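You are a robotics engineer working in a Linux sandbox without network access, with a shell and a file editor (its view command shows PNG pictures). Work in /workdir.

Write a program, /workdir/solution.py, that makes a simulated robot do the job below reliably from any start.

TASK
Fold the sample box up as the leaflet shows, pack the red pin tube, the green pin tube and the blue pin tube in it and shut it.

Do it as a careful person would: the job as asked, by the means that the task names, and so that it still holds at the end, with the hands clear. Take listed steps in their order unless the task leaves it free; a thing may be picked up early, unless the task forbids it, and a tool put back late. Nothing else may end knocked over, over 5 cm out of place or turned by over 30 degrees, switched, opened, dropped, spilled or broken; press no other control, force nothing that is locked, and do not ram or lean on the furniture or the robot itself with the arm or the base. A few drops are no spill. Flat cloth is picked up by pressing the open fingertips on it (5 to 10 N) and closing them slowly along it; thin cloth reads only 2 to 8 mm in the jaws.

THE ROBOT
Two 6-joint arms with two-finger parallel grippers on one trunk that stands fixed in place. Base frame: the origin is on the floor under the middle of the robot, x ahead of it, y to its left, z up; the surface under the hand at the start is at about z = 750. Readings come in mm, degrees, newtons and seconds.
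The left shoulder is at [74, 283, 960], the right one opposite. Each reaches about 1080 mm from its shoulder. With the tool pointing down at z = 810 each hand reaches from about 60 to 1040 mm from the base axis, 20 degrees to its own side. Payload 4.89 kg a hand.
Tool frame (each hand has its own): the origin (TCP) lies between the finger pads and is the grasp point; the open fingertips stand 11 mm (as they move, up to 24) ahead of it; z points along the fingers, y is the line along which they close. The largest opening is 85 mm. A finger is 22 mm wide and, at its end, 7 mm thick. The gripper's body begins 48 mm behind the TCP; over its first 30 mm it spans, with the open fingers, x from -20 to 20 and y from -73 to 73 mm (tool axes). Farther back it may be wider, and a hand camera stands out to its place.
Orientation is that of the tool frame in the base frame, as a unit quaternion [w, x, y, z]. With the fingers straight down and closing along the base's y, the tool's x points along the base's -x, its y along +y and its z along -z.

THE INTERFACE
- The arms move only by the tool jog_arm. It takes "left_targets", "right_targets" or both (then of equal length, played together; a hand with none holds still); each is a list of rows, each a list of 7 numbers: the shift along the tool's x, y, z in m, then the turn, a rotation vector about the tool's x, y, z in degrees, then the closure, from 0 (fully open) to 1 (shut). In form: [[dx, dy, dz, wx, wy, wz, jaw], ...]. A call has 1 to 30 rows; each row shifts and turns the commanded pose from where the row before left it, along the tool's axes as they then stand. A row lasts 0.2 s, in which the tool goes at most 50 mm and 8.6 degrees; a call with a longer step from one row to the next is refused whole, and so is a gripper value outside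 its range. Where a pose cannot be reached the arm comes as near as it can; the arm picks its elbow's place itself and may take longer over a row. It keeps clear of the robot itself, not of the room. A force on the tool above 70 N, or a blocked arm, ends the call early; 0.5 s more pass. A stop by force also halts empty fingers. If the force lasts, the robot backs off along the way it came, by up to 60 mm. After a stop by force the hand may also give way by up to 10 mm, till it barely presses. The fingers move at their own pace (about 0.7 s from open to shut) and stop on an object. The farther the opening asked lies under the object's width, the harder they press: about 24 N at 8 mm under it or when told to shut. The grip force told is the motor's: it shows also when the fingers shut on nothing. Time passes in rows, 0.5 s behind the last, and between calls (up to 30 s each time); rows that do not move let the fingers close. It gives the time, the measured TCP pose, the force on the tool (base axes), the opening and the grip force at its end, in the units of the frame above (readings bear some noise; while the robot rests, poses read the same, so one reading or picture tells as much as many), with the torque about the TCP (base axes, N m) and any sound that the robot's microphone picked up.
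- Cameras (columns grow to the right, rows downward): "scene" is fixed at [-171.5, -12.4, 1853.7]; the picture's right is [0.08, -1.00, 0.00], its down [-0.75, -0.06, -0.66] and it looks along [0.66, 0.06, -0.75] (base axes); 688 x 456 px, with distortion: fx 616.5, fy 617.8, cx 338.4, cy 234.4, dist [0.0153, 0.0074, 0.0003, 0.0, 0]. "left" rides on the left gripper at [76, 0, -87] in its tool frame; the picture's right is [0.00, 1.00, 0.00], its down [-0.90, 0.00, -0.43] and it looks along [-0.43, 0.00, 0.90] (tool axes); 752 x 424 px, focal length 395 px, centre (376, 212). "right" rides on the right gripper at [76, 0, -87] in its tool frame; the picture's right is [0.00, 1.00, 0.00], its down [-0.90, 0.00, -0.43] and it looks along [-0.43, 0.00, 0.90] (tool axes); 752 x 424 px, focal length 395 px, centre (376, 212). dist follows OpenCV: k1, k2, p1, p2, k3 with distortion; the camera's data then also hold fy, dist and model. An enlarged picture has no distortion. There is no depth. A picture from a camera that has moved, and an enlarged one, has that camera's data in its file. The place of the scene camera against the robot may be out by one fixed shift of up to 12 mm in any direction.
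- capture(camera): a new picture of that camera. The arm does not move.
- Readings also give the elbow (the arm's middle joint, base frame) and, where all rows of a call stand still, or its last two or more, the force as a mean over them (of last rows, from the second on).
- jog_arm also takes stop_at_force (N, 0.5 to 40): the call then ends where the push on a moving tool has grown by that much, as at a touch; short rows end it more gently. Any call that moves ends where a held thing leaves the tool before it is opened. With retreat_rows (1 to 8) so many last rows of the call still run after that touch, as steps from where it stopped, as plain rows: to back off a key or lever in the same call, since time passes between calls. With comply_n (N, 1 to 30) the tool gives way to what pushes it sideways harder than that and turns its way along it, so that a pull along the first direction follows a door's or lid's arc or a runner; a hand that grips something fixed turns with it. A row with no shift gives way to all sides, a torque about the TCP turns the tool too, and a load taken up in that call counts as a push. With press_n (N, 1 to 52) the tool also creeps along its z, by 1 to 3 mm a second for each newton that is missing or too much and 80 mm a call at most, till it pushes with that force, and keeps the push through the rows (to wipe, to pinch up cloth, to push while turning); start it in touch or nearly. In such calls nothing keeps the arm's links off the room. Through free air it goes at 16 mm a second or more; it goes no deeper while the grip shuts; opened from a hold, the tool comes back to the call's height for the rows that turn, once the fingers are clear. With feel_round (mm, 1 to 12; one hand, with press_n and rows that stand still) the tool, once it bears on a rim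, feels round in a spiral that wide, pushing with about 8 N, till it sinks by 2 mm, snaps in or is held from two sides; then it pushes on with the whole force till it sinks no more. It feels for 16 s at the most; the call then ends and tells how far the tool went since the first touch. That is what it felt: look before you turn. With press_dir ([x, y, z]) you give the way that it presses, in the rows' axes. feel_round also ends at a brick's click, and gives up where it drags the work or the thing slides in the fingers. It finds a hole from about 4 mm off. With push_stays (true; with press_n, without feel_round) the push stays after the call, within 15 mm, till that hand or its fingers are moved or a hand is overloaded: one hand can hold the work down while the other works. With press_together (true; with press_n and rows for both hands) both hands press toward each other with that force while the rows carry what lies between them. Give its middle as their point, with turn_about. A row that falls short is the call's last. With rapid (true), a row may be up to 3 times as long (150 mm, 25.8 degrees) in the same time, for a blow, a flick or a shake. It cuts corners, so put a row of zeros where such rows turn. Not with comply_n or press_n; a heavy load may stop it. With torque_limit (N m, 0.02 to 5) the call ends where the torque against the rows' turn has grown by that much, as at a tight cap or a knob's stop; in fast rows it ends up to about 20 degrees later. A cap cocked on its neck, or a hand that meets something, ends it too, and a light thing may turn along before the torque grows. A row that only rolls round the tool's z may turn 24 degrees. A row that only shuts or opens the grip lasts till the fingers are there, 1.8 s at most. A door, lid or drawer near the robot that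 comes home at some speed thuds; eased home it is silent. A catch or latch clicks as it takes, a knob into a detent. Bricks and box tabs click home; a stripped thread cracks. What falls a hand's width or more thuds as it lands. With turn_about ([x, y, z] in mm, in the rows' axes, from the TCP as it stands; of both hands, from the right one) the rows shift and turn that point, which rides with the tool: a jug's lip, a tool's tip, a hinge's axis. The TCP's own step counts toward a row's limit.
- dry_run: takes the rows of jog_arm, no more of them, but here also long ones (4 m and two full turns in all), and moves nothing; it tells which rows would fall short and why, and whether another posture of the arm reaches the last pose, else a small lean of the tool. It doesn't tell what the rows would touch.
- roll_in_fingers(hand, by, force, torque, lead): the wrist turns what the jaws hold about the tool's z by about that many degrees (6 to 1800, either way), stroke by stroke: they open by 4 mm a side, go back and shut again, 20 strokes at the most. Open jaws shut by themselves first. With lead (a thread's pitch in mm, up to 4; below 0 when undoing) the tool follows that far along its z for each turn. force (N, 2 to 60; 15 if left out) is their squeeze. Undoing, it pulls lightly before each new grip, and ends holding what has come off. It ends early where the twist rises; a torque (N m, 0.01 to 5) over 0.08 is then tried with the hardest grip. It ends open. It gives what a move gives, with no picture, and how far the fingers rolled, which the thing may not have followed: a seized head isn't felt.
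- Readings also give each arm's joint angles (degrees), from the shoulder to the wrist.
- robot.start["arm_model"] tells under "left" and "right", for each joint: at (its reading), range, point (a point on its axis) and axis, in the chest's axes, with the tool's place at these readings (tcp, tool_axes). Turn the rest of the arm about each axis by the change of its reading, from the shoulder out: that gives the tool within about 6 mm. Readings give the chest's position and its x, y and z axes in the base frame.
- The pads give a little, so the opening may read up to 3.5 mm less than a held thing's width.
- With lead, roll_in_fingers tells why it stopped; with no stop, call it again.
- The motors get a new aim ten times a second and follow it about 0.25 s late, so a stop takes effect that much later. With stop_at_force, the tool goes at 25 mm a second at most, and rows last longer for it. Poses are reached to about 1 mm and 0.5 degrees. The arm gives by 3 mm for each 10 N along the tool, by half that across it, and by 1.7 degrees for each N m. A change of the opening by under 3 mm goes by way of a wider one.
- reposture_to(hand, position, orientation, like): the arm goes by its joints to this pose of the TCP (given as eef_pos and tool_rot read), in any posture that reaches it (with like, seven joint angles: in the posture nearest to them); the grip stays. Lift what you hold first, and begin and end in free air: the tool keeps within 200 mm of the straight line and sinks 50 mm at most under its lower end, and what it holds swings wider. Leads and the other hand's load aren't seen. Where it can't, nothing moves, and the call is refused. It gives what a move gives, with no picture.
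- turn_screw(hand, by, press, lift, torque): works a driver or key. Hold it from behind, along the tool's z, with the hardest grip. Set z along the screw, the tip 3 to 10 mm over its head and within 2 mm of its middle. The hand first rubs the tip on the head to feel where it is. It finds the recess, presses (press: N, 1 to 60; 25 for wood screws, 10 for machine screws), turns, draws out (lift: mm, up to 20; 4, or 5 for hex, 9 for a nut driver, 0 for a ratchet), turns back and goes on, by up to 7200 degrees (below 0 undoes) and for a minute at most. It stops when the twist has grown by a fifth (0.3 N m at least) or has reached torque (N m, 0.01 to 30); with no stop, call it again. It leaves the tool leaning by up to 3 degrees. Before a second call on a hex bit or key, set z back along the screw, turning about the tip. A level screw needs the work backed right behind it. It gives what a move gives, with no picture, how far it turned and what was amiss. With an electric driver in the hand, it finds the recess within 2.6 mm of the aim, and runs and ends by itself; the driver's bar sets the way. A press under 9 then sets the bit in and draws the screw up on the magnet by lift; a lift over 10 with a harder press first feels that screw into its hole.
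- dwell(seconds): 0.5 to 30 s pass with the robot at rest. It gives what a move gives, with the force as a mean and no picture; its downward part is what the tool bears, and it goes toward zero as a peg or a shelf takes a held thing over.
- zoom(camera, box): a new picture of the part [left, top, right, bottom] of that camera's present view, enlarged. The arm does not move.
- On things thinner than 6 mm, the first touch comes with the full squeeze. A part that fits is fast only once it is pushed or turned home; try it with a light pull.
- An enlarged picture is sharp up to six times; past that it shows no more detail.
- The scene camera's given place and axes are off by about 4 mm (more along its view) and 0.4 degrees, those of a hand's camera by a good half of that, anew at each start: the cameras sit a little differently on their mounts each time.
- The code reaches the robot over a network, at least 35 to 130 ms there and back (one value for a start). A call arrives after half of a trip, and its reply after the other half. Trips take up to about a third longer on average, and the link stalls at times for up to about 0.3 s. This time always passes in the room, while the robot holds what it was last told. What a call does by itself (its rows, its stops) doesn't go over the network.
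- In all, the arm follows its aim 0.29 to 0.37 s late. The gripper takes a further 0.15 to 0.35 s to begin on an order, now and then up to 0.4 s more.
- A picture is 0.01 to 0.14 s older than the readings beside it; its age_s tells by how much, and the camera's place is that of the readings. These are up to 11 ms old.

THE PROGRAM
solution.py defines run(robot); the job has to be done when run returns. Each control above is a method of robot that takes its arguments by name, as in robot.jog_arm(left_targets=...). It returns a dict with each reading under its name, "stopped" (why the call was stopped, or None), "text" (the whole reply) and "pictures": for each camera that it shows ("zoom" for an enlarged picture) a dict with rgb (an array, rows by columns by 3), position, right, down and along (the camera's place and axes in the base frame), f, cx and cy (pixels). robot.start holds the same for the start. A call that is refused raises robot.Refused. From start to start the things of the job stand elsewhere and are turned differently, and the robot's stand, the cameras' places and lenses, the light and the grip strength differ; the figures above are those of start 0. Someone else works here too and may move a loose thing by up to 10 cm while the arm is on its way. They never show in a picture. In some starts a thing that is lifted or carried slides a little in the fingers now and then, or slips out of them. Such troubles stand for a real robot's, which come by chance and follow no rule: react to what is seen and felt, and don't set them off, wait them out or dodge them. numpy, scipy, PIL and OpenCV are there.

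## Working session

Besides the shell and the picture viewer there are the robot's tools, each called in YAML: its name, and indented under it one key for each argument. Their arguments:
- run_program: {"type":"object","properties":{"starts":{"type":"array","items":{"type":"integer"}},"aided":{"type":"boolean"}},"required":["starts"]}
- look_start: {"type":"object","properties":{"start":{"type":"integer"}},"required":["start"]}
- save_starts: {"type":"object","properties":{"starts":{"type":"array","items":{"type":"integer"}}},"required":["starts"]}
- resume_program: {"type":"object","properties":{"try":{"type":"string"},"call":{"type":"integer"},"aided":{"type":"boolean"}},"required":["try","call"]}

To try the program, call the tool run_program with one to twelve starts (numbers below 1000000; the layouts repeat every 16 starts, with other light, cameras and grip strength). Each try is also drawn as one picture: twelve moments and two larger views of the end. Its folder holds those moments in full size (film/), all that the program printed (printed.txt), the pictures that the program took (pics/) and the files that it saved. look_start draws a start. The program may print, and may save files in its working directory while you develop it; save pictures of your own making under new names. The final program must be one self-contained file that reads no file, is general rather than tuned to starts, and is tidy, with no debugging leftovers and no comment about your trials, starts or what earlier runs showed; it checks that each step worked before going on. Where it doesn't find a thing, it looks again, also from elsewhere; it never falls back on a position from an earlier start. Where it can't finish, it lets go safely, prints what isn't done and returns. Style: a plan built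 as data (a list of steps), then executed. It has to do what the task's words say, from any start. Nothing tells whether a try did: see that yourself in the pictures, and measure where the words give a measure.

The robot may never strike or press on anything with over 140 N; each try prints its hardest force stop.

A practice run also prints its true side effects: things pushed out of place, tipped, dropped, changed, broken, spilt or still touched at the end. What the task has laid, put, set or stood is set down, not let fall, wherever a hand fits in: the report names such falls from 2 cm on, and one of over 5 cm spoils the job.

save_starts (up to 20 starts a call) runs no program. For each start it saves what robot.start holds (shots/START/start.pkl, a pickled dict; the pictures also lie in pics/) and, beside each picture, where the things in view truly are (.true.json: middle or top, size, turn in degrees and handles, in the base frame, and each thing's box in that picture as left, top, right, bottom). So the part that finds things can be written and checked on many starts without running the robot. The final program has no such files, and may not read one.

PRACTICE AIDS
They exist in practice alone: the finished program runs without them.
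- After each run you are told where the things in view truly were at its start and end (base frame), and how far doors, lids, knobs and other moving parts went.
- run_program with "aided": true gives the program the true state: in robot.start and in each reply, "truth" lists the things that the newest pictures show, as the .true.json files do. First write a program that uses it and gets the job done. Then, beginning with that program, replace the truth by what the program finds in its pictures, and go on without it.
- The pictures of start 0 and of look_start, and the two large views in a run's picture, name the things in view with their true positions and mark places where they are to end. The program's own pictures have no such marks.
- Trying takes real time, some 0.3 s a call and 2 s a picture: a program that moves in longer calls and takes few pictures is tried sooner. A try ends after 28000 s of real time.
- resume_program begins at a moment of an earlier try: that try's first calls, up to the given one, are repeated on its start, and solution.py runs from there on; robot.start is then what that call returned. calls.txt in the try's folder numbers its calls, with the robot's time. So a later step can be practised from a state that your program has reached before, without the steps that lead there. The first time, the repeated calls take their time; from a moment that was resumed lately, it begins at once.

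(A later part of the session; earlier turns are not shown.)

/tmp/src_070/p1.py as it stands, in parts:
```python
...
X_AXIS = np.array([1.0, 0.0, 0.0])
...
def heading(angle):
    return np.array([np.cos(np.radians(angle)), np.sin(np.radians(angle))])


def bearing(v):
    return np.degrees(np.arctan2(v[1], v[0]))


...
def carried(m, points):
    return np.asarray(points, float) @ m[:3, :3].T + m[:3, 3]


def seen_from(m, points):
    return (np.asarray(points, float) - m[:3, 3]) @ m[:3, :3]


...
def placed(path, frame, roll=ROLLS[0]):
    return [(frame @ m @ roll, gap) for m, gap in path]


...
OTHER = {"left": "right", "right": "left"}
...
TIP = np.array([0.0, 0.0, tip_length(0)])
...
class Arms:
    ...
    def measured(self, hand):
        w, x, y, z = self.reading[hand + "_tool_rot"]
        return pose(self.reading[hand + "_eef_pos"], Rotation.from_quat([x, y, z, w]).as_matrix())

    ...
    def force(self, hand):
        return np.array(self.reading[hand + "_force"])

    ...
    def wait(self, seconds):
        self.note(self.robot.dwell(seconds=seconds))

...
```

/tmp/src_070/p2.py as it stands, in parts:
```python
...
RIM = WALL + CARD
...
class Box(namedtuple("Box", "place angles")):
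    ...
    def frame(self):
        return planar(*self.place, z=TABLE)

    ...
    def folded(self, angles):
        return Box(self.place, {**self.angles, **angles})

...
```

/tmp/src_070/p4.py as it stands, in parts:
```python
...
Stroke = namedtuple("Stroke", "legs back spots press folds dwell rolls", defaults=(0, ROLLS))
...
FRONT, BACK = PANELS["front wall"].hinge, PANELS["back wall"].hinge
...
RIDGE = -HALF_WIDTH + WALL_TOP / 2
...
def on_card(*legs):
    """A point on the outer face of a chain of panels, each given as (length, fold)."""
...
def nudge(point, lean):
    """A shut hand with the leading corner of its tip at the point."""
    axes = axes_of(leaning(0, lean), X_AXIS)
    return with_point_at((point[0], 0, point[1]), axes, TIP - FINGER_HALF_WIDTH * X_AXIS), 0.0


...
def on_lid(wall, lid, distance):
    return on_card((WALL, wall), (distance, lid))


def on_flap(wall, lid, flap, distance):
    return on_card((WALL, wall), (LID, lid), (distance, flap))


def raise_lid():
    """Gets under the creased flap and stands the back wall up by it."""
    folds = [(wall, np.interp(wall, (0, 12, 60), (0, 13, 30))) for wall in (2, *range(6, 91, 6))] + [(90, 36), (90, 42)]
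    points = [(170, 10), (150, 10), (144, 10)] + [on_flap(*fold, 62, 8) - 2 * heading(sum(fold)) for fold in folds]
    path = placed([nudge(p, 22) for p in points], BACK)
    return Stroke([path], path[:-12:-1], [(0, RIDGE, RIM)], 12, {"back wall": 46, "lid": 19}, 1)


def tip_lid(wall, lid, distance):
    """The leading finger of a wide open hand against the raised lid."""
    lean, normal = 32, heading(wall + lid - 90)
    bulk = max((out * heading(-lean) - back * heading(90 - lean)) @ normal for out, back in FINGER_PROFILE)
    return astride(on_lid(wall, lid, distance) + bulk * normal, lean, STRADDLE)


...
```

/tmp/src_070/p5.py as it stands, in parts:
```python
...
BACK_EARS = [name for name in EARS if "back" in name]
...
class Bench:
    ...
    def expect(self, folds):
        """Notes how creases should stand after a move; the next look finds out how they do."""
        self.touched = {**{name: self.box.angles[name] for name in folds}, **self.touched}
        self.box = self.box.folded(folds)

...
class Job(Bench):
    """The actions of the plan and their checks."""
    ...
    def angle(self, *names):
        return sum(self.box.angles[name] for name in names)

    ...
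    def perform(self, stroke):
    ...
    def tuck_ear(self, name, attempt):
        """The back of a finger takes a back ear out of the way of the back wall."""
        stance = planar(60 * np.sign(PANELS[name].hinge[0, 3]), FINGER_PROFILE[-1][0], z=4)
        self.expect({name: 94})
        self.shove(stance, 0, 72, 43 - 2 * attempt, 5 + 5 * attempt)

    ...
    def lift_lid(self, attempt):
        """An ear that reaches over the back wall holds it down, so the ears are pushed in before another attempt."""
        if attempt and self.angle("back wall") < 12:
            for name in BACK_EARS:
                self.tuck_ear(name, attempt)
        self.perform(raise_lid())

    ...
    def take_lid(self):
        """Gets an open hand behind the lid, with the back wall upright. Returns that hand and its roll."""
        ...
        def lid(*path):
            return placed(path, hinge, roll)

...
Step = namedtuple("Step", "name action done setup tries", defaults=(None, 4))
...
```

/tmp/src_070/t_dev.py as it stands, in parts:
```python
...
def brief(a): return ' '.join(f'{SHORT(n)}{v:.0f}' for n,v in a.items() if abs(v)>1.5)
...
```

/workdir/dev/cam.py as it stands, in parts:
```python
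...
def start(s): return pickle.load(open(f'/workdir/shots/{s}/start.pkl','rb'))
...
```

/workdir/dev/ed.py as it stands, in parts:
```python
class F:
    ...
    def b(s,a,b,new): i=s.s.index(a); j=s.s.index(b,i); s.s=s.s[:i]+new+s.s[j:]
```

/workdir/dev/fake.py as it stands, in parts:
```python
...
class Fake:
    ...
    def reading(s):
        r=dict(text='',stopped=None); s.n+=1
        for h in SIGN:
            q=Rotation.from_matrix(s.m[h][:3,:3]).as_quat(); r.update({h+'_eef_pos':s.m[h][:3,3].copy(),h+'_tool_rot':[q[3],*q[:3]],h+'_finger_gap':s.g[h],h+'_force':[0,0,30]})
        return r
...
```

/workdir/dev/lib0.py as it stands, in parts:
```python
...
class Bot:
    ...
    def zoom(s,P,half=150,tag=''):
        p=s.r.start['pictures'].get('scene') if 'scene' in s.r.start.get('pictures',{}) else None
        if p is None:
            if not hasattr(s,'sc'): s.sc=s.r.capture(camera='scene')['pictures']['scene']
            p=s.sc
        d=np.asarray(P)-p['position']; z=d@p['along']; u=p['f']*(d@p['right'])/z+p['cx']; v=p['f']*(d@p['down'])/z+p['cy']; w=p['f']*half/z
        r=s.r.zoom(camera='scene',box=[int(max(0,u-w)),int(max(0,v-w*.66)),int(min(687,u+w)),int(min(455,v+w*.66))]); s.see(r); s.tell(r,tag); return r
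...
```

View /workdir/dev/v.png

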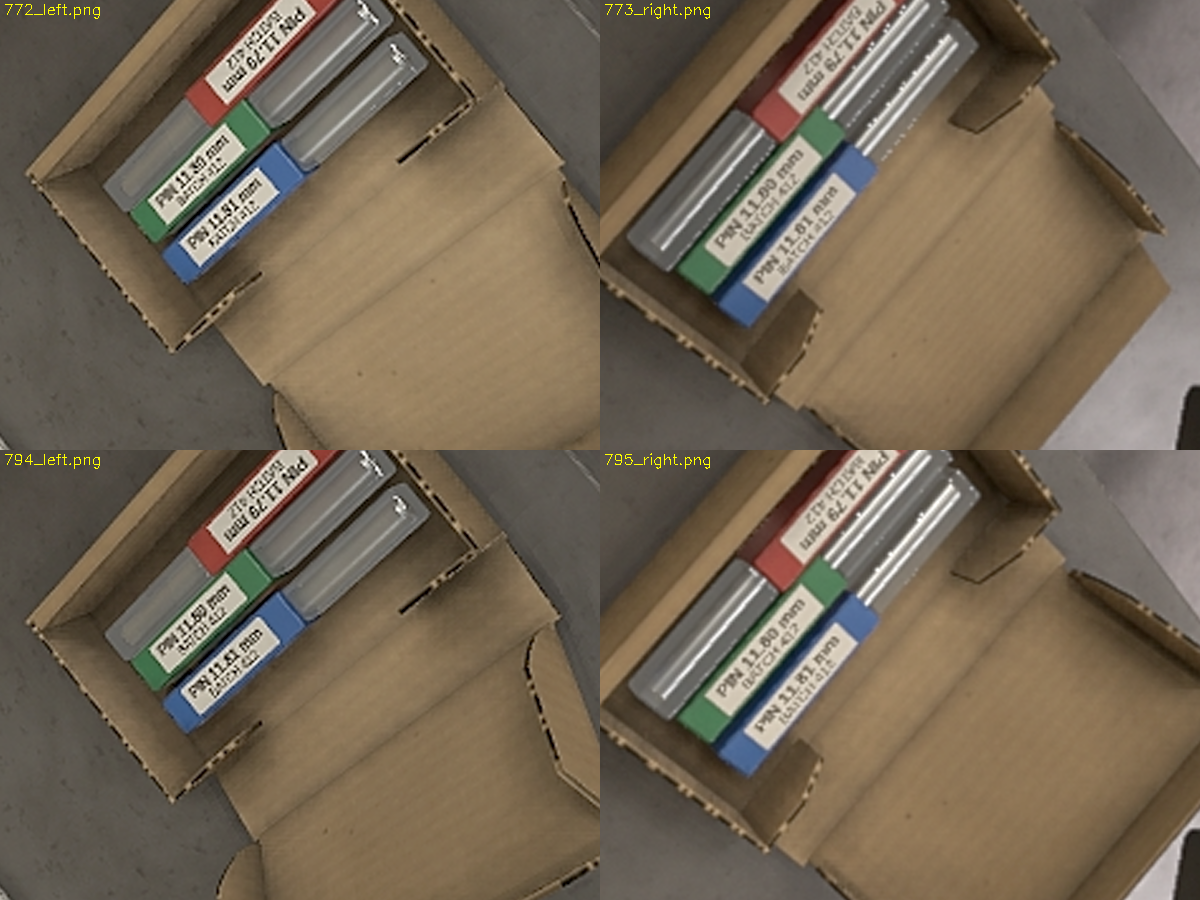

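```bash
cd /workdir/dev; cat > /workdir/solution.py <<'E'
import numpy as np
def run(robot):
    r=robot.capture(camera='scene'); p=r['pictures']['scene']
    def show(r):
        print([(t['name'][11:],t.get('now'),t['centre']) for t in r['truth'] if 'sample' in t['name']])
    show(r)
    print(robot.start['text'])
    d=np.array([620,85,800])-p['position']; z=d@p['along']; u=p['f']*(d@p['right'])/z+p['cx']; v=p['f']*(d@p['down'])/z+p['cy']; w=p['f']*190/z
    robot.zoom(camera='scene',box=[int(max(0,u-w)),int(max(0,v-w*.66)),int(min(687,u+w)),int(min(455,v+w*.66))])
    show(robot.capture(camera='left')); show(robot.capture(camera='right'))
E
```

```text
(no output)
```

resume_program:
  try: "070_start3201"
  call: 725
  aided: true

```text
start 3201: the program crashed; ended at 1506 s after 1 calls; force stops 0; side effects: sample box front is still touched; sample box roll is still touched; sample box flap is still touched; picture: runs/072_start3201/film.png
truly, at the start (base frame, mm): sample box middle [801.0, 71.0, 751.0], turned -40.0 degrees; red pin tube middle [547.0, 14.0, 760.0], turned -136.0 degrees; sample box inside top [802.0, 72.0, 753.0], turned -40.0 degrees; green pin tube middle [614.0, -153.0, 760.0], turned 61.0 degrees; blue pin tube middle [589.0, -57.0, 760.0], turned -137.0 degrees; sample box left back ear middle [761.0, 203.0, 751.0], turned to 0.0 degrees (shut 90.0, open 0.0); sample box left side middle [712.0, 146.0, 751.0], turned to 0.0 degrees (shut 90.0, open 0.0); sample box left lid wing middle [817.0, 252.0, 751.0], turned to 0.0 degrees (shut 90.0, open 0.0); sample box left front ear middle [663.0, 87.0, 751.0], turned to 0.0 degrees (shut 90.0, open 0.0); sample box back wall middle [850.0, 128.0, 751.0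], turned to -0.0 degrees (shut 90.0, open 0.0); sample box lid middle [895.0, 182.0, 751.0], turned to -0.0 degrees (shut 90.0, open 0.0); sample box front wall middle [751.0, 13.0, 751.0], turned to -0.0 degrees (shut 90.0, open 0.0); sample box lid flap middle [938.0, 232.0, 751.0], turned to 0.0 degrees (shut 90.0, open 0.0); sample box wall top middle [737.0, -4.0, 751.0], turned to -0.0 degrees (shut 90.0, open 0.0); sample box inner wall middle [723.0, -21.0, 751.0], turned to 0.0 degrees (shut 90.0, open 0.0); sample box right back ear middle [937.0, 53.0, 751.0], turned to 0.0 degrees (shut 90.0, open 0.0)
truly, at the end (base frame, mm): sample box middle [591.0, 56.0, 751.0], turned -46.0 degrees; red pin tube middle [576.0, 39.0, 763.0], turned -46.0 degrees; sample box inside top [592.0, 58.0, 753.0], turned -46.0 degrees; green pin tube middle [588.0, 56.0, 763.0], turned 134.0 degrees; blue pin tube middle [606.0, 72.0, 763.0], turned 135.0 degrees; sample box wall top middle [553.0, 20.0, 790.0], turned to 85.1 degrees (shut 90.0, open 0.0); sample box lid flap middle [668.0, 131.0, 882.0], turned to 67.8 degrees (shut 90.0, open 0.0); sample box front wall middle [550.0, 17.0, 771.0], turned to 90.1 degrees (shut 90.0, open 0.0); sample box inner wall middle [555.0, 22.0, 771.0], turned to 93.8 degrees (shut 90.0, open 0.0); sample box lid middle [665.0, 128.0, 823.0], turned to 36.3 degrees (shut 90.0, open 0.0); sample box right lid wing middle [720.0, 54.0, 830.0], turned to 91.8 degrees (shut 90.0, open 0.0); sample box left lid wing middle [593.0, 185.0, 830.0], turned to 93.0 degrees (shut 90.0, open 0.0); sample box left side middle [524.0, 126.0, 771.0], turned to 88.7 degrees (shut 90.0, open 0.0); sample box right side middle [658.0, -13.0,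 771.0], turned to 88.6 degrees (shut 90.0, open 0.0); sample box right back ear middle [681.0, 38.0, 771.0], turned to 93.4 degrees (shut 90.0, open 0.0); sample box back wall middle [643.0, 107.0, 763.0], turned to 36.1 degrees (shut 90.0, open 0.0)
truly, parts that move: sample box left back ear turns from 90 (shut) to 0 (open) degrees: 0 at the start, 0 to 90.8 on the way, 90.8 at the end; sample box left side turns from 90 (shut) to 0 (open) degrees: 0 at the start, 0 to 88.7 on the way, 88.7 at the end; sample box left lid wing turns from 90 (shut) to 0 (open) degrees: 0 at the start, 0 to 93 on the way, 93 at the end; sample box left front ear turns from 90 (shut) to 0 (open) degrees: 0 at the start, 0 to 0 on the way, 0 at the end; sample box back wall turns from 90 (shut) to 0 (open) degrees: -0 at the start, -0 to 36.1 on the way, 36.1 at the end; sample box lid turns from 90 (shut) to 0 (open) degrees: -0 at the start, -0 to 36.3 on the way, 36.3 at the end; sample box front wall turns from 90 (shut) to 0 (open) degrees: -0 at the start, -0 to 90.3 on the way, 90.1 at the end; sample box lid flap turns from 90 (shut) to 0 (open) degrees: 0 at the start, 0 to 67.8 on the way, 67.8 at the end
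Traceback (most recent call last):
  File "solution.py", line 6, in run
    show(r)
    ~~~~^^^
  File "solution.py", line 5, in show
    print([(t['name'][11:],t.get('now'),t['centre']) for t in r['truth'] if 'sample' in t['name']])
                                        ~^^^^^^^^^^
KeyError: 'centre'
```

```bash
cd /workdir/dev; cat > /workdir/solution.py <<'E'
import numpy as np
def run(robot):
    r=robot.capture(camera='scene'); p=r['pictures']['scene']
    print(robot.start['left_force'],robot.start['right_force'])
    d=np.array([620,85,830])-p['position']; z=d@p['along']; u=p['f']*(d@p['right'])/z+p['cx']; v=p['f']*(d@p['down'])/z+p['cy']; w=p['f']*190/z
    robot.zoom(camera='scene',box=[int(max(0,u-w)),int(max(0,v-w*.66)),int(min(687,u+w)),int(min(455,v+w*.66))])
    robot.capture(camera='left'); robot.capture(camera='right')
E
cp /workdir/solution.py pk.py
```

```text
(no output)
```

resume_program:
  try: "070_start3201"
  call: 726
  aided: true

```text
start 3201: the program ran to its end; ended at 1511 s after 4 calls; force stops 0; side effects: sample box front is still touched; sample box roll is still touched; picture: runs/073_start3201/film.png
truly, at the start (base frame, mm): sample box middle [801.0, 71.0, 751.0], turned -40.0 degrees; red pin tube middle [547.0, 14.0, 760.0], turned -136.0 degrees; sample box inside top [802.0, 72.0, 753.0], turned -40.0 degrees; green pin tube middle [614.0, -153.0, 760.0], turned 61.0 degrees; blue pin tube middle [589.0, -57.0, 760.0], turned -137.0 degrees; sample box left back ear middle [761.0, 203.0, 751.0], turned to 0.0 degrees (shut 90.0, open 0.0); sample box left side middle [712.0, 146.0, 751.0], turned to 0.0 degrees (shut 90.0, open 0.0); sample box left lid wing middle [817.0, 252.0, 751.0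], turned to 0.0 degrees (shut 90.0, open 0.0); sample box left front ear middle [663.0, 87.0, 751.0], turned to 0.0 degrees (shut 90.0, open 0.0); sample box back wall middle [850.0, 128.0, 751.0], turned to -0.0 degrees (shut 90.0, open 0.0); sample box lid middle [895.0, 182.0, 751.0], turned to -0.0 degrees (shut 90.0, open 0.0); sample box front wall middle [751.0, 13.0, 751.0], turned to -0.0 degrees (shut 90.0, open 0.0); sample box lid flap middle [938.0, 232.0, 751.0], turned to 0.0 degrees (shut 90.0, open 0.0); sample box wall top middle [737.0, -4.0, 751.0], turned to -0.0 degrees (shut 90.0, open 0.0); sample box inner wall middle [723.0, -21.0, 751.0], turned to 0.0 degrees (shut 90.0, open 0.0); sample box right back ear middle [937.0, 53.0, 751.0], turned to 0.0 degrees (shut 90.0, open 0.0)
truly, at the end (base frame, mm): sample box middle [591.0, 57.0, 751.0], turned -46.0 degrees; red pin tube middle [576.0, 40.0, 763.0], turned -46.0 degrees; sample box inside top [592.0, 58.0, 753.0], turned -46.0 degrees; green pin tube middle [588.0, 56.0, 763.0], turned 134.0 degrees; blue pin tube middle [606.0, 72.0, 763.0], turned 135.0 degrees; sample box wall top middle [553.0, 20.0, 790.0], turned to 85.1 degrees (shut 90.0, open 0.0); sample box front wall middle [550.0, 17.0, 771.0], turned to 90.1 degrees (shut 90.0, open 0.0); sample box inner wall middle [555.0, 22.0, 771.0], turned to 93.8 degrees (shut 90.0, open 0.0); sample box left front ear middle [501.0, 72.0, 771.0], turned to 89.6 degrees (shut 90.0, open 0.0); sample box right front ear middle [604.0, -33.0, 771.0], turned to 89.7 degrees (shut 90.0, open 0.0); sample box left side middle [524.0, 126.0, 771.0], turned to 88.7 degrees (shut 90.0, open 0.0); sample box right side middle [658.0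, -13.0, 771.0], turned to 88.6 degrees (shut 90.0, open 0.0); sample box right back ear middle [680.0, 38.0, 771.0], turned to 93.4 degrees (shut 90.0, open 0.0); sample box left back ear middle [577.0, 147.0, 771.0], turned to 90.8 degrees (shut 90.0, open 0.0); sample box back wall middle [645.0, 109.0, 756.0], turned to 13.0 degrees (shut 90.0, open 0.0); sample box lid middle [683.0, 146.0, 798.0], turned to 34.9 degrees (shut 90.0, open 0.0)
truly, parts that move: sample box left back ear turns from 90 (shut) to 0 (open) degrees: 0 at the start, 0 to 90.8 on the way, 90.8 at the end; sample box left side turns from 90 (shut) to 0 (open) degrees: 0 at the start, 0 to 88.7 on the way, 88.7 at the end; sample box left lid wing turns from 90 (shut) to 0 (open) degrees: 0 at the start, 0 to 93 on the way, 93 at the end; sample box left front ear turns from 90 (shut) to 0 (open) degrees: 0 at the start, 0 to 89.6 on the way, 89.6 at the end; sample box back wall turns from 90 (shut) to 0 (open) degrees: -0 at the start, -0 to 36.1 on the way, 13 at the end; sample box lid turns from 90 (shut) to 0 (open) degrees: -0 at the start, -0 to 36.3 on the way, 34.9 at the end; sample box front wall turns from 90 (shut) to 0 (open) degrees: -0 at the start, -0 to 90.1 on the way, 90.1 at the end; sample box lid flap turns from 90 (shut) to 0 (open) degrees: 0 at the start, 0 to 67.8 on the way, 58.7 at the end
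[0.1, 0.5, -1.2] [0.5, -2.0, 21.5]
```

```bash
cd /workdir/dev; diff -r /tmp/src_066 ../src | grep -n -i "lid\|flap\|nudge" | cut -c1-200; for r in 057 061 064 066; do for d in ../runs/${r}_*; do [ -f $d/log.txt ] && echo -n "$(basename $d): " && awk '/## .* fold up the flap/{f=1} /## .* raise the back/{f=2} /## .* shut the lid/{f=0} f==1&&/look/{match($0,/ F[0-9]+/); F=substr($0,RSTART,RLENGTH)} f==2&&/look/{match($0,/BW[0-9]+ L[0-9]+/); s=s" | "substr($0,RSTART,RLENGTH)} END{print F s}' $d/log.txt; done; done | paste - - - | column -t -s$'\t'; grep -n "def fit_folds" -A48 ../src/p3.py
```

```text
12:<     arc = [nudge(on_card((52, angle)), 30) for angle in np.linspace(14.5, 96, 16)]
13:<     lift = placed([nudge((78, 30), 10)] + [nudge((76, z), 30) for z in (22, 19, 16, 13)] + arc, FRONT)
15:<                   placed([*arc[-2:-7:-2], nudge((55, 48), 30)], FRONT), BASE_SPOTS, 17,
175:def fit_folds(pictures, box, touched):
176-    """The box with the touched creases, and those next to them, folded as the pictures show them."""
177-    ranges = {"front wall": [{"front wall": wall, "wall top": 0.4 * bend, "inner wall": 0.6 * bend}
178-                             for wall in range(0, 91, 9) for bend in (*range(0, 131, 13), 180)],
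179-              "back wall": [{"back wall": wall, "lid": lid} for wall in range(0, 91, 9) for lid in range(0, 100, 9)],
180-              "wall top": [], "inner wall": [], "lid": []}
181-    creases = [name for name, panel in PANELS.items() if name in touched or panel.parent in touched]
182-    for name in creases:
183-        options = ranges.get(name, [{name: angle} for angle in range(-16, 130, 4)])
184-        box = likeliest(pictures, [box, *map(box.folded, options)])
185-    creases += sorted({PANELS[name].parent for name in touched} - {"base", *creases})
186-    for step, name in itertools.product((6, 6, 3, 3, 1.5), creases):
187-        countered = [()] + [(child,) for child in creases if PANELS[child].parent == name and child in ranges]
188-        options = [{name: box.angles[name] + turn, **{child: box.angles[child] - 1.3 * turn for child in children}}
189-                   for turn in (-step, step) for children in countered]
190-        box = likeliest(pictures, [box, *map(box.folded, options)])
191-    return box
192-
193-
194-def fit_lid(pictures, box):
195-    """The box with its lid where the print on it lines up in two pictures, or None if it does so nowhere."""
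196-    grid = np.array([[(x, y, -CARD / 2) for x in range(-84, 85, 2)] for y in range(102, 191, 2)])
197-
198-    def likeness(guess):
199-        patches = [sample(p.light, p.project(carried(guess.panel_poses()["lid"], grid))) for p in pictures]
200-        a, b = ((cv2.GaussianBlur(patch, (0, 0), 1) - cv2.GaussianBlur(patch, (0, 0), 3)).ravel() for patch in patches)
201-        return 2 * a @ b / (a @ a + b @ b + 1e-5 * len(a))
202-
203-    guesses = [box.folded({"back wall": 87, "lid": lid, "flap": 87}) for lid in range(70, 103)]
204-    best = max(guesses, key=likeness)
205-    return best if likeness(best) > 0.55 else None
206-
207-
208-class Leaflet:
209-    """The leaflet's stand. Its frame has x along the foot, to the robot's left, and y over the free table."""
210-
211-    DEPTH, HEIGHT = 195.0, 270.0
212-
213-    def __init__(self, ends, start):
214-        self.frame = planar(*ends.mean(0), bearing(ends[1] - ends[0]), TABLE)
215-        self.half = np.linalg.norm(ends[1] - ends[0]) / 2
216-        if seen_from(self.frame, start)[1] < 0:
217-            self.frame = self.frame @ ROLLS[1]
218-
219-    def clearance(self, spheres):
220-        """From the stand, taken as a wedge, and from the wall that may be right behind it."""
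221-        x, y, z = seen_from(self.frame, spheres[:, :3]).T
222-        front = np.maximum((y * self.HEIGHT + z * self.DEPTH) / np.hypot(self.HEIGHT, self.DEPTH), z - self.HEIGHT)
223-        stand = np.hypot(np.maximum(front, 0), np.maximum(abs(x) - self.half, 0))bash: column: command not found
```

```bash
cd /workdir/dev; for r in 055 057 061 064 066; do for d in ../runs/${r}_*; do [ -f $d/log.txt ] && echo -n "$(basename $d): " && awk '/## .* fold up the flap/{f=1} /## .* raise the back/{f=2} /## .* shut the lid/{f=0} f==1&&/look/{match($0,/ F[0-9]+/); F=substr($0,RSTART,RLENGTH)} f==2&&/look/{match($0,/BW[0-9]+ L[0-9]+/); s=s" | "substr($0,RSTART,RLENGTH)} END{print F s}' $d/log.txt; done; done | paste - - - 
```

```text
055_start35:  F48	055_start37:  F49	055_start38:  F36
055_start39:  F60	055_start40:  F47	055_start41:  F60
055_start42:  F44	055_start43:  F53	055_start45:  F57
055_start46:  F54	055_start47:  F53	055_start49:  F46
057_start48:  F60	057_start50:  F48	057_start51:  F40
057_start52:  F37	057_start53:  F52	057_start54:  F58
057_start57:  F30	057_start58:  F56	057_start60:  F56
057_start61:  F43	057_start62:  F48	057_start63:  F34
061_start64:  F44	061_start65:  F56	061_start66:  F61
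061_start67:  F56	061_start68:  F63	061_start69:  F48
061_start70:  F56	061_start71:  F60	061_start72:  F52
061_start73:  F45	061_start74:  F58	061_start75:  F56
064_start120:  F60 | BW42 L22	064_start121:  F56 | BW39 L26	064_start122:  F63 | BW46 L19
064_start123:  F60 | BW48 L17	064_start124:  F60 | BW26 L38	064_start125:  F62 | BW42 L22
064_start126:  F54 | BW26 L41	064_start127:  F56 | BW54 L9	064_start128:  F54 | BW43 L23
064_start129:  F54 | BW42 L25	064_start130:  F62 | BW42 L25	064_start131:  F53 | BW49 L15
066_start100012:  F57 | BW44 L21	066_start10007:  F60 | BW44 L21	066_start1012: 
066_start2021:  F56 | BW34 L29	066_start250013:  F60 | BW33 L31	066_start31418:  F58 | BW46 L19
066_start500014:  F60 | BW46 L20	066_start5014:  F56 | BW38 L29	066_start640015:  F58 | BW38 L29
066_start77771:  F58 | BW28 L34	066_start777778:  F58 | BW28 L34	066_start999987:  F58 | BW46 L19
```

```bash
cd /workdir/dev; grep -n "def raise_lid" -A10 ../runs/061_start64/solution.py; grep -n "def bring_lid_over" -A6 ../runs/061_start64/solution.py; grep -n "raise" ../runs/061_start64/solution.py | grep Step; for r in 057 061; do for d in ../runs/${r}_*; do [ -f $d/log.txt ] && echo -n "$(basename $d): " && awk '/## .* raise/{f=2} /## .* shut the lid/{f=0} f==2&&/look/{match($0,/BW[0-9]+ L[0-9]+/); s=s" | "substr($0,RSTART,RLENGTH)} END{print F s}' $d/log.txt; done; done | paste - - - ; cat ed.py fk
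```

```text
877:def raise_lid():
878-    """Gets under the creased flap and stands the back wall up by it."""
879-    folds = [(wall, np.interp(wall, (0, 12, 60), (0, 13, 30))) for wall in (2, *range(6, 91, 6))] + [(90, 36), (90, 42)]
880-    points = [(170, 10), (150, 10), (144, 10)] + [on_flap(*fold, 62, 8) - 2 * heading(sum(fold)) for fold in folds]
881-    path = placed([nudge(p, 22) for p in points], BACK)
882-    return Stroke([path], path[:-12:-1], [(0, RIDGE, RIM)], 12, {"back wall": 46, "lid": 19}, 1)
883-
884-
885-def tip_lid(wall, lid, distance):
886-    """The leading finger of a wide open hand against the raised lid."""
887-    lean, normal = 32, heading(wall + lid - 90)
900:def bring_lid_over():
901-    stages = ((40, 15, 85), (50, 22, 85), (62, 28, 85), (75, 32, 75), (85, 34, 70), (90, 36, 70))
902-    return Stroke([placed([tip_lid(*stage) for stage in stages], BACK)], [], [(0, RIDGE, RIM)], 10,
903-                  {"back wall": 90, "lid": 42})
904-
905-
906-def bend_flap(ajar, flap, shift=(0, 0)):
1669:        Step("raise the lid", lambda attempt: job.perform(raise_lid()), folded("back wall", 25), lid),
057_start48:  | BW46 L19	057_start50:  |  | BW32 L39	057_start51:  | BW36 L36
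057_start52:  | BW45 L27	057_start53:  | BW46 L19	057_start54:  | BW48 L17
057_start57:  | BW38 L37	057_start58:  | BW44 L21	057_start60:  | BW50 L13
057_start61:  | BW42 L28	057_start62:  | BW40 L30	057_start63:  | BW42 L31
061_start64:  | BW36 L36	061_start65:  | BW43 L23	061_start66:  | BW36 L31
061_start67:  | BW43 L23	061_start68:  | BW27 L36	061_start69:  | BW36 L36
061_start70:  | BW32 L34	061_start71:  | BW33 L31	061_start72:  | BW24 L45 | BW26 L43
061_start73:  | BW31 L38	061_start74:  | BW36 L27	061_start75:  | BW34 L29
class F:
    def __init__(s,n): s.n=f'/workdir/src/{n}.py'; s.s=open(s.n).read()
    def __enter__(s): return s
    def __exit__(s,*a):
        if a[0] is None: open(s.n,'w').write(s.s)
    def r(s,a,b):
        assert a in s.s,a; s.s=s.s.replace(a,b)
    def b(s,a,b,new): i=s.s.index(a); j=s.s.index(b,i); s.s=s.s[:i]+new+s.s[j:]
cd /workdir/dev; (python3 fake.py 0 1 2 3 4 5 6 7 > /tmp/f1 2>&1 &  python3 fake.py 8 9 10 11 12 13 14 15 > /tmp/f2 2>&1; wait); cat /tmp/f1 /tmp/f2 | sed -E 's/<<shut the lid with its wings and flap inside \[[0-9]+\. -3\.\]>>//; s/\.//g' | cut -c1-330
```

```bash
cd /workdir/dev; cat > /tmp/e.py <<'E'
exec(open('ed.py').read())
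with F('p4') as f:
    f.b('def raise_lid():','def tip_lid(','''def raise_lid():
    """Gets under the creased flap, lifts the lid by it and pushes on against the lid itself."""
    lift = [on_flap(fold, fold, 62, 8) - 2 * heading(2 * fold) for fold in range(2, 27, 4)]
    push = [on_lid(fold, fold, max(90, 136 - fold)) for fold in range(34, 59, 6)]
    path = placed([nudge(point, 22) for point in [(170, 10), (150, 10), (144, 10), *lift, *push]], BACK)
    return Stroke([path], path[:6:-1], RIDGE_SPOTS, 12, {"back wall": 30, "lid": 24}, 1)


def raise_back_wall():
    """Pushes next to the lid's crease, so that the back wall gives way rather than the lid."""
    arc = [nudge(on_lid(*folds, 22), 44) for folds in np.linspace((12, 30), (90, 42), 12)]
    return Stroke([placed([nudge((130, 24), 22), *arc], BACK)], placed([*arc[:1:-2], nudge((100, 45), 30)], BACK),
                  RIDGE_SPOTS, 14, LID_UP, 8)


''')
    f.r('''    stages = ((40, 15, 85), (50, 22, 85), (62, 28, 85), (75, 32, 75), (85, 34, 70), (90, 36, 70))
    return Stroke([placed([tip_lid(*stage) for stage in stages], BACK)], [], [(0, RIDGE, RIM)], 10,
                  {"back wall": 90, "lid": 42})''','''    """In the end the finger drags outward along the lid, which pulls the back wall upright."""
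    stages = ((40, 15, 85), (50, 22, 85), (60, 26, 72), (68, 30, 60), (80, 33, 64), (90, 36, 70))
    return Stroke([placed([tip_lid(*stage) for stage in stages], BACK)], [], RIDGE_SPOTS, 10, LID_UP)''')
    f.r('''STRADDLE = 76.0
''','''RIDGE_SPOTS = [(0, RIDGE, RIM)]
LID_UP = {"back wall": 90, "lid": 42}
STRADDLE = 76.0
''')
with F('p5') as f:
    f.b('    def lift_lid(self','    def take_lid(','''    def lift_lid(self, attempt):
        self.perform(raise_lid())

    def stand_back_wall(self, attempt):
        """An ear that reaches over the back wall holds it down, so the ears are pushed in if it still lies flat."""
        if self.angle("back wall") < 10:
            for name in BACK_EARS:
                self.tuck_ear(name, attempt + 1)
        self.perform(raise_back_wall())
        self.expect({"back wall": 48, "lid": 24})

''')
    f.r('''        Step("raise the back wall and the lid", job.lift_lid, job.is_raised, lid),
''','''        Step("raise the lid", job.lift_lid, lambda: job.angle("back wall", "lid") >= 40, lid),
        Step("stand the back wall up", job.stand_back_wall, folded("back wall", 30), lid),
''')
E
python3 /tmp/e.py; ./mk "resume=070_start3201:raise the" "as=raise the lid"
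```

```text
070_start3201 call 716 raise the lid
```

resume_program:
  try: "070_start3201"
  call: 716
  aided: true

```text
start 3201: the program ran to its end; ended at 1931 s after 171 calls; force stops 0; side effects: none; picture: runs/074_start3201/film.png
truly, at the start (base frame, mm): sample box middle [801.0, 71.0, 751.0], turned -40.0 degrees; red pin tube middle [547.0, 14.0, 760.0], turned -136.0 degrees; sample box inside top [802.0, 72.0, 753.0], turned -40.0 degrees; green pin tube middle [614.0, -153.0, 760.0], turned 61.0 degrees; blue pin tube middle [589.0, -57.0, 760.0], turned -137.0 degrees; sample box left back ear middle [761.0, 203.0, 751.0], turned to 0.0 degrees (shut 90.0, open 0.0); sample box left side middle [712.0, 146.0, 751.0], turned to 0.0 degrees (shut 90.0, open 0.0); sample box left lid wing middle [817.0, 252.0, 751.0], turned to 0.0 degrees (shut 90.0, open 0.0); sample box left front ear middle [663.0, 87.0, 751.0], turned to 0.0 degrees (shut 90.0, open 0.0); sample box back wall middle [850.0, 128.0, 751.0], turned to -0.0 degrees (shut 90.0, open 0.0); sample box lid middle [895.0, 182.0, 751.0], turned to -0.0 degrees (shut 90.0, open 0.0); sample box front wall middle [751.0, 13.0, 751.0], turned to -0.0 degrees (shut 90.0, open 0.0); sample box lid flap middle [938.0, 232.0, 751.0], turned to 0.0 degrees (shut 90.0, open 0.0); sample box wall top middle [737.0, -4.0, 751.0], turned to -0.0 degrees (shut 90.0, open 0.0); sample box inner wall middle [723.0, -21.0, 751.0], turned to 0.0 degrees (shut 90.0, open 0.0); sample box right back ear middle [937.0, 53.0, 751.0], turned to 0.0 degrees (shut 90.0, open 0.0)
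truly, at the end (base frame, mm): sample box middle [573.0, 37.0, 751.0], turned -46.0 degrees; sample box inside top [574.0, 38.0, 753.0], turned -46.0 degrees; sample box left lid wing middle [513.0, 107.0, 774.0], turned to 89.4 degrees (shut 90.0, open 0.0); sample box left side middle [506.0, 106.0, 771.0], turned to 91.9 degrees (shut 90.0, open 0.0)
truly, parts that move: sample box left back ear turns from 90 (shut) to 0 (open) degrees: 0 at the start, 0 to 135.5 on the way, 89.4 at the end; sample box left side turns from 90 (shut) to 0 (open) degrees: 0 at the start, 0 to 92 on the way, 91.9 at the end; sample box left lid wing turns from 90 (shut) to 0 (open) degrees: 0 at the start, 0 to 130.1 on the way, 89.4 at the end; sample box left front ear turns from 90 (shut) to 0 (open) degrees: 0 at the start, 0 to 0 on the way, 0 at the end; sample box back wall turns from 90 (shut) to 0 (open) degrees: -0 at the start, -0 to 86.8 on the way, 86.8 at the end; sample box lid turns from 90 (shut) to 0 (open) degrees: -0 at the start, -0 to 95.6 on the way, 95.6 at the end; sample box front wall turns from 90 (shut) to 0 (open) degrees: -0 at the start, -0 to 90.8 on the way, 89.2 at the end; sample box lid flap turns from 90 (shut) to 0 (open) degrees: 0 at the start, 0 to 107.4 on the way, 83.7 at the end
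```

```bash
cd /workdir/dev; grep -v ^done ../runs/074_start3201/log.txt | cut -c1-200; tail -n +716 ../runs/074_start3201/calls.txt | tr '\n' ';' | cut -c1-1500
```

```text
## 717 raise the lid
   cast 50 left [ -0. -53.  42.] lean -160 15
   look 742 t1529 True [592.4  55.  -45.8] FW93 WT76 IW98 BW3 L50 F56 RS92 RFE82 RBE94 RW92 LS90 LFE84 LBE89 LW94 cpu13.5
      err [ 0.4 -1.   0.2] WT85(-9) IW94(+4)
## 742 stand the back wall up
   cast 42 left [  0. -53.  44.] lean -120 40
   look 787 t1661 True [593.1  54.7 -46.1] FW93 WT76 IW98 BW28 L52 F60 RS92 RFE82 RBE94 RW98 LS91 LFE84 LBE90 LW92 cpu13.7
      err [ 1.1 -2.3 -0.1] WT85(-9) IW94(+4) RW92(+7)
   cast 42 left [  0. -53.  44.] lean -120 40
   look 805 t1728 True [593.4  55.5 -46.3] FW93 WT76 IW98 BW34 L65 F44 RS92 RFE82 RBE94 RW94 LS91 LFE84 LBE90 LW92 cpu10.9
      err [ 0.4 -1.5 -0.3] WT85(-9) IW94(+4) BW42(-8) L54(+11) F58(-14)
## 805 shut the lid with its wings and flap inside
   cast 42 left [ -0. -53.  44.] lean -120 40
   ! 823 stopped in row 14 (left hand): the held thing left the tool; the commanded pose is now the measured one [[1.0, 1.0, 1.7], [-0.1, -0.2, 0.3]]
   look 844 t1818 True [576.4  39.1 -46.1] FW93 WT76 IW98 BW54 L48 F54 RS92 RFE82 RBE94 RW92 LS91 LFE84 LBE90 LW90 cpu18.1
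      err [ 1.4 -1.9 -0.1] WT85(-9) IW94(+4) L54(-7) F46(+8) RBE90(+4)
   cast 42 left [  0. -53.  44.] lean -120 40
   ! 866 stopped in row 3 (left hand): the held thing left the tool; the commanded pose is now the measured one [[1.7, 0.3, 0.0], [-0.3, -0.3, -0.1]]
   look 883 t1923 True [573.9  35.3 -46.2] FW93 WT76 IW98 BW87 L97 F87 RS92 RFE82 RBE94 RW92 LS91 LFE84 LBE90 LW90 cpu1.4
      err [ 0.9 -1.7 -0.2] WT85(-9) IW94(+4)
716 1473.7 s capture;717 1474.8 s dwell;718 1475.5 s dry_run;719 1477.6 s jog_arm;720 1477.7 s dry_run;721 1482.8 s jog_arm;722 1485.3 s jog_arm;723 1487.2 s jog_arm;724 1487.3 s capture;725 1487.7 s dry_run;726 1494.0 s jog_arm;727 1495.9 s jog_arm;728 1502.6 s jog_arm;729 1505.5 s jog_arm;730 1507.1 s dwell;731 1510.8 s jog_arm;732 1511.0 s dry_run;733 1517.5 s jog_arm;734 1519.0 s jog_arm;735 1519.1 s dry_run;736 1521.2 s jog_arm;737 1521.4 s dry_run;738 1527.1 s jog_arm;739 1527.2 s dry_run;740 1529.1 s jog_arm;741 1529.2 s capture;742 1529.4 s capture;743 1543.1 s dry_run;744 1546.0 s jog_arm;745 1546.1 s dry_run;746 1550.9 s jog_arm;747 1553.4 s jog_arm;748 1555.7 s jog_arm;749 1566.3 s dwell;750 1568.6 s jog_arm;751 1570.5 s jog_arm;752 1570.7 s dry_run;753 1573.6 s jog_arm;754 1575.9 s jog_arm;755 1578.2 s jog_arm;756 1588.8 s dwell;757 1591.1 s jog_arm;758 1593.0 s jog_arm;759 1593.5 s dry_run;760 1593.6 s dry_run;761 1599.9 s jog_arm;762 1600.1 s dry_run;763 1603.0 s jog_arm;764 1603.1 s dry_run;765 1609.6 s jog_arm;766 1612.1 s jog_arm;767 1614.0 s jog_arm;768 1614.1 s dry_run;769 1616.0 s jog_arm;770 1616.1 s capture;771 1616.5 s dry_run;772 1623.2 s jog_arm;773 1624.9 s jog_arm;774 1629.9 s jog_arm;775 1638.5 s dwell;776 1641.4 s jog_arm;777 1641.6 s dry_run;778 1648.5 s jog_arm;779 1650.0 s jog_arm;780 1650.2 s dry_run;781 1652.0 s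 jog_arm;782 1652.2 s dry_run;783 1658.9 s jog_arm;784 1659.0 s dry_run;785 1660.9 s jog_arm;786 1661.1 s capture;787 1661.3 s captur
```

```bash
cd /workdir/dev; cat > x8.py <<'E'

def meas(job,hand,tag):
    r=job.robot; job.arms.wait(1); F=-job.arms.force(hand); T=-np.array(job.arms.reading[hand+'_moment']); tcp=job.arms.measured(hand); Fp=-job.arms.force(OTHER[hand])
    r.capture(camera='scene')
    if 'back wall' not in r.fresh: r.capture(camera=OTHER[hand])
    a={n:r.truth[n]['now'] for n in ('back wall','lid','flap') if n in r.truth and r.when[n]>=r.n-1}
    H=job.box.frame@BACK; f=(F@H[:3,:3])[[0,2]]; tip=seen_from(H,carried(tcp,TIP))[[0,2]]
    c=max((seen_from(H,carried(tcp,TIP+s*11*X_AXIS))[[0,2]] for s in (-1,1)),key=lambda p:-p[0])
    if 'back wall' not in a and 'lid' in a:
        m=seen_from(H,r.truth['lid']['middle'] if 'middle' in r.truth['lid'] else [v for k,v in r.truth['lid'].items() if isinstance(v,list) and len(v)==3][0])[[0,2]]
        a['back wall']=min(np.arange(0,95,.5),key=lambda w:np.linalg.norm(on_lid(w,a['lid'],51)-m))
    k=on_card((38,a.get('back wall',0))); cr=lambda p:(p[0]*f[1]-p[1]*f[0])
    print('  m',tag,brief(a),'F',f,'psi',round(bearing(f)%360),'corner',c,'Mbw',round(cr(c)),'Ml',round(cr(c-k)),'pin',(Fp@H[:3,:3])[[0,2]],'z',r.truth['sample box']['centre'][2])
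_f=Job.follow
def follow(s,paths,step=8,turn=8):
    n=max(map(len,paths.values()))
    if n<10: return _f(s,paths,step,turn)
    h=next(iter(paths))
    for i in range(n): _f(s,{h:paths[h][i:i+1]},step,turn); meas(s,h,i)
Job.follow=follow
E
./mk "resume=070_start3201:raise the" "as=raise the lid" stop=shut extra=x8.py
```

```text
070_start3201 call 716 raise the lid
```

resume_program:
  try: "070_start3201"
  call: 716
  aided: true

```text
start 3201: the program ran to its end; ended at 1832 s after 225 calls; force stops 0; side effects: none; picture: runs/075_start3201/film.png
truly, at the start (base frame, mm): sample box middle [801.0, 71.0, 751.0], turned -40.0 degrees; red pin tube middle [547.0, 14.0, 760.0], turned -136.0 degrees; sample box inside top [802.0, 72.0, 753.0], turned -40.0 degrees; green pin tube middle [614.0, -153.0, 760.0], turned 61.0 degrees; blue pin tube middle [589.0, -57.0, 760.0], turned -137.0 degrees; sample box left back ear middle [761.0, 203.0, 751.0], turned to 0.0 degrees (shut 90.0, open 0.0); sample box left side middle [712.0, 146.0, 751.0], turned to 0.0 degrees (shut 90.0, open 0.0); sample box left lid wing middle [817.0, 252.0, 751.0], turned to 0.0 degrees (shut 90.0, open 0.0); sample box left front ear middle [663.0, 87.0, 751.0], turned to 0.0 degrees (shut 90.0, open 0.0); sample box back wall middle [850.0, 128.0, 751.0], turned to -0.0 degrees (shut 90.0, open 0.0); sample box lid middle [895.0, 182.0, 751.0], turned to -0.0 degrees (shut 90.0, open 0.0); sample box front wall middle [751.0, 13.0, 751.0], turned to -0.0 degrees (shut 90.0, open 0.0); sample box lid flap middle [938.0, 232.0, 751.0], turned to 0.0 degrees (shut 90.0, open 0.0); sample box wall top middle [737.0, -4.0, 751.0], turned to -0.0 degrees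 (shut 90.0, open 0.0); sample box inner wall middle [723.0, -21.0, 751.0], turned to 0.0 degrees (shut 90.0, open 0.0); sample box right back ear middle [937.0, 53.0, 751.0], turned to 0.0 degrees (shut 90.0, open 0.0)
truly, at the end (base frame, mm): sample box middle [591.0, 55.0, 751.0], turned -46.0 degrees; red pin tube middle [571.0, 33.0, 763.0], turned -47.0 degrees; sample box inside top [593.0, 56.0, 753.0], turned -46.0 degrees; green pin tube middle [583.0, 49.0, 763.0], turned 133.0 degrees; blue pin tube middle [599.0, 62.0, 763.0], turned 133.0 degrees; sample box lid flap middle [634.0, 96.0, 887.0], turned to 57.7 degrees (shut 90.0, open 0.0); sample box left lid wing middle [575.0, 165.0, 830.0], turned to 91.5 degrees (shut 90.0, open 0.0); sample box lid middle [648.0, 109.0, 829.0], turned to 52.5 degrees (shut 90.0, open 0.0); sample box wall top middle [553.0, 17.0, 790.0], turned to 85.5 degrees (shut 90.0, open 0.0); sample box right lid wing middle [702.0, 33.0, 830.0], turned to 90.8 degrees (shut 90.0, open 0.0); sample box left back ear middle [578.0, 146.0, 771.0], turned to 90.0 degrees (shut 90.0, open 0.0); sample box left side middle [524.0, 124.0, 771.0], turned to 88.7 degrees (shut 90.0, open 0.0); sample box front wall middle [550.0, 15.0, 771.0], turned to 89.2 degrees (shut 90.0, open 0.0); sample box inner wall middle [555.0, 20.0, 771.0], turned to 93.4 degrees (shut 90.0, open 0.0); sample box right side middle [658.0, -15.0, 771.0], turned to 88.7 degrees (shut 90.0, open 0.0); sample box back wall middle [642.0, 103.0, 765.0], turned to 43.7 degrees (shut 90.0, open 0.0)
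truly, parts that move: sample box left back ear turns from 90 (shut) to 0 (open) degrees: 0 at the start, 0 to 133.5 on the way, 90 at the end; sample box left side turns from 90 (shut) to 0 (open) degrees: 0 at the start, 0 to 88.8 on the way, 88.7 at the end; sample box left lid wing turns from 90 (shut) to 0 (open) degrees: 0 at the start, 0 to 132.6 on the way, 91.5 at the end; sample box left front ear turns from 90 (shut) to 0 (open) degrees: 0 at the start, 0 to 0 on the way, 0 at the end; sample box back wall turns from 90 (shut) to 0 (open) degrees: -0 at the start, -0 to 78 on the way, 43.7 at the end; sample box lid turns from 90 (shut) to 0 (open) degrees: -0 at the start, -0 to 91.4 on the way, 52.5 at the end; sample box front wall turns from 90 (shut) to 0 (open) degrees: -0 at the start, -0 to 90.8 on the way, 89.2 at the end; sample box lid flap turns from 90 (shut) to 0 (open) degrees: 0 at the start, 0 to 66.3 on the way, 57.7 at the end
```

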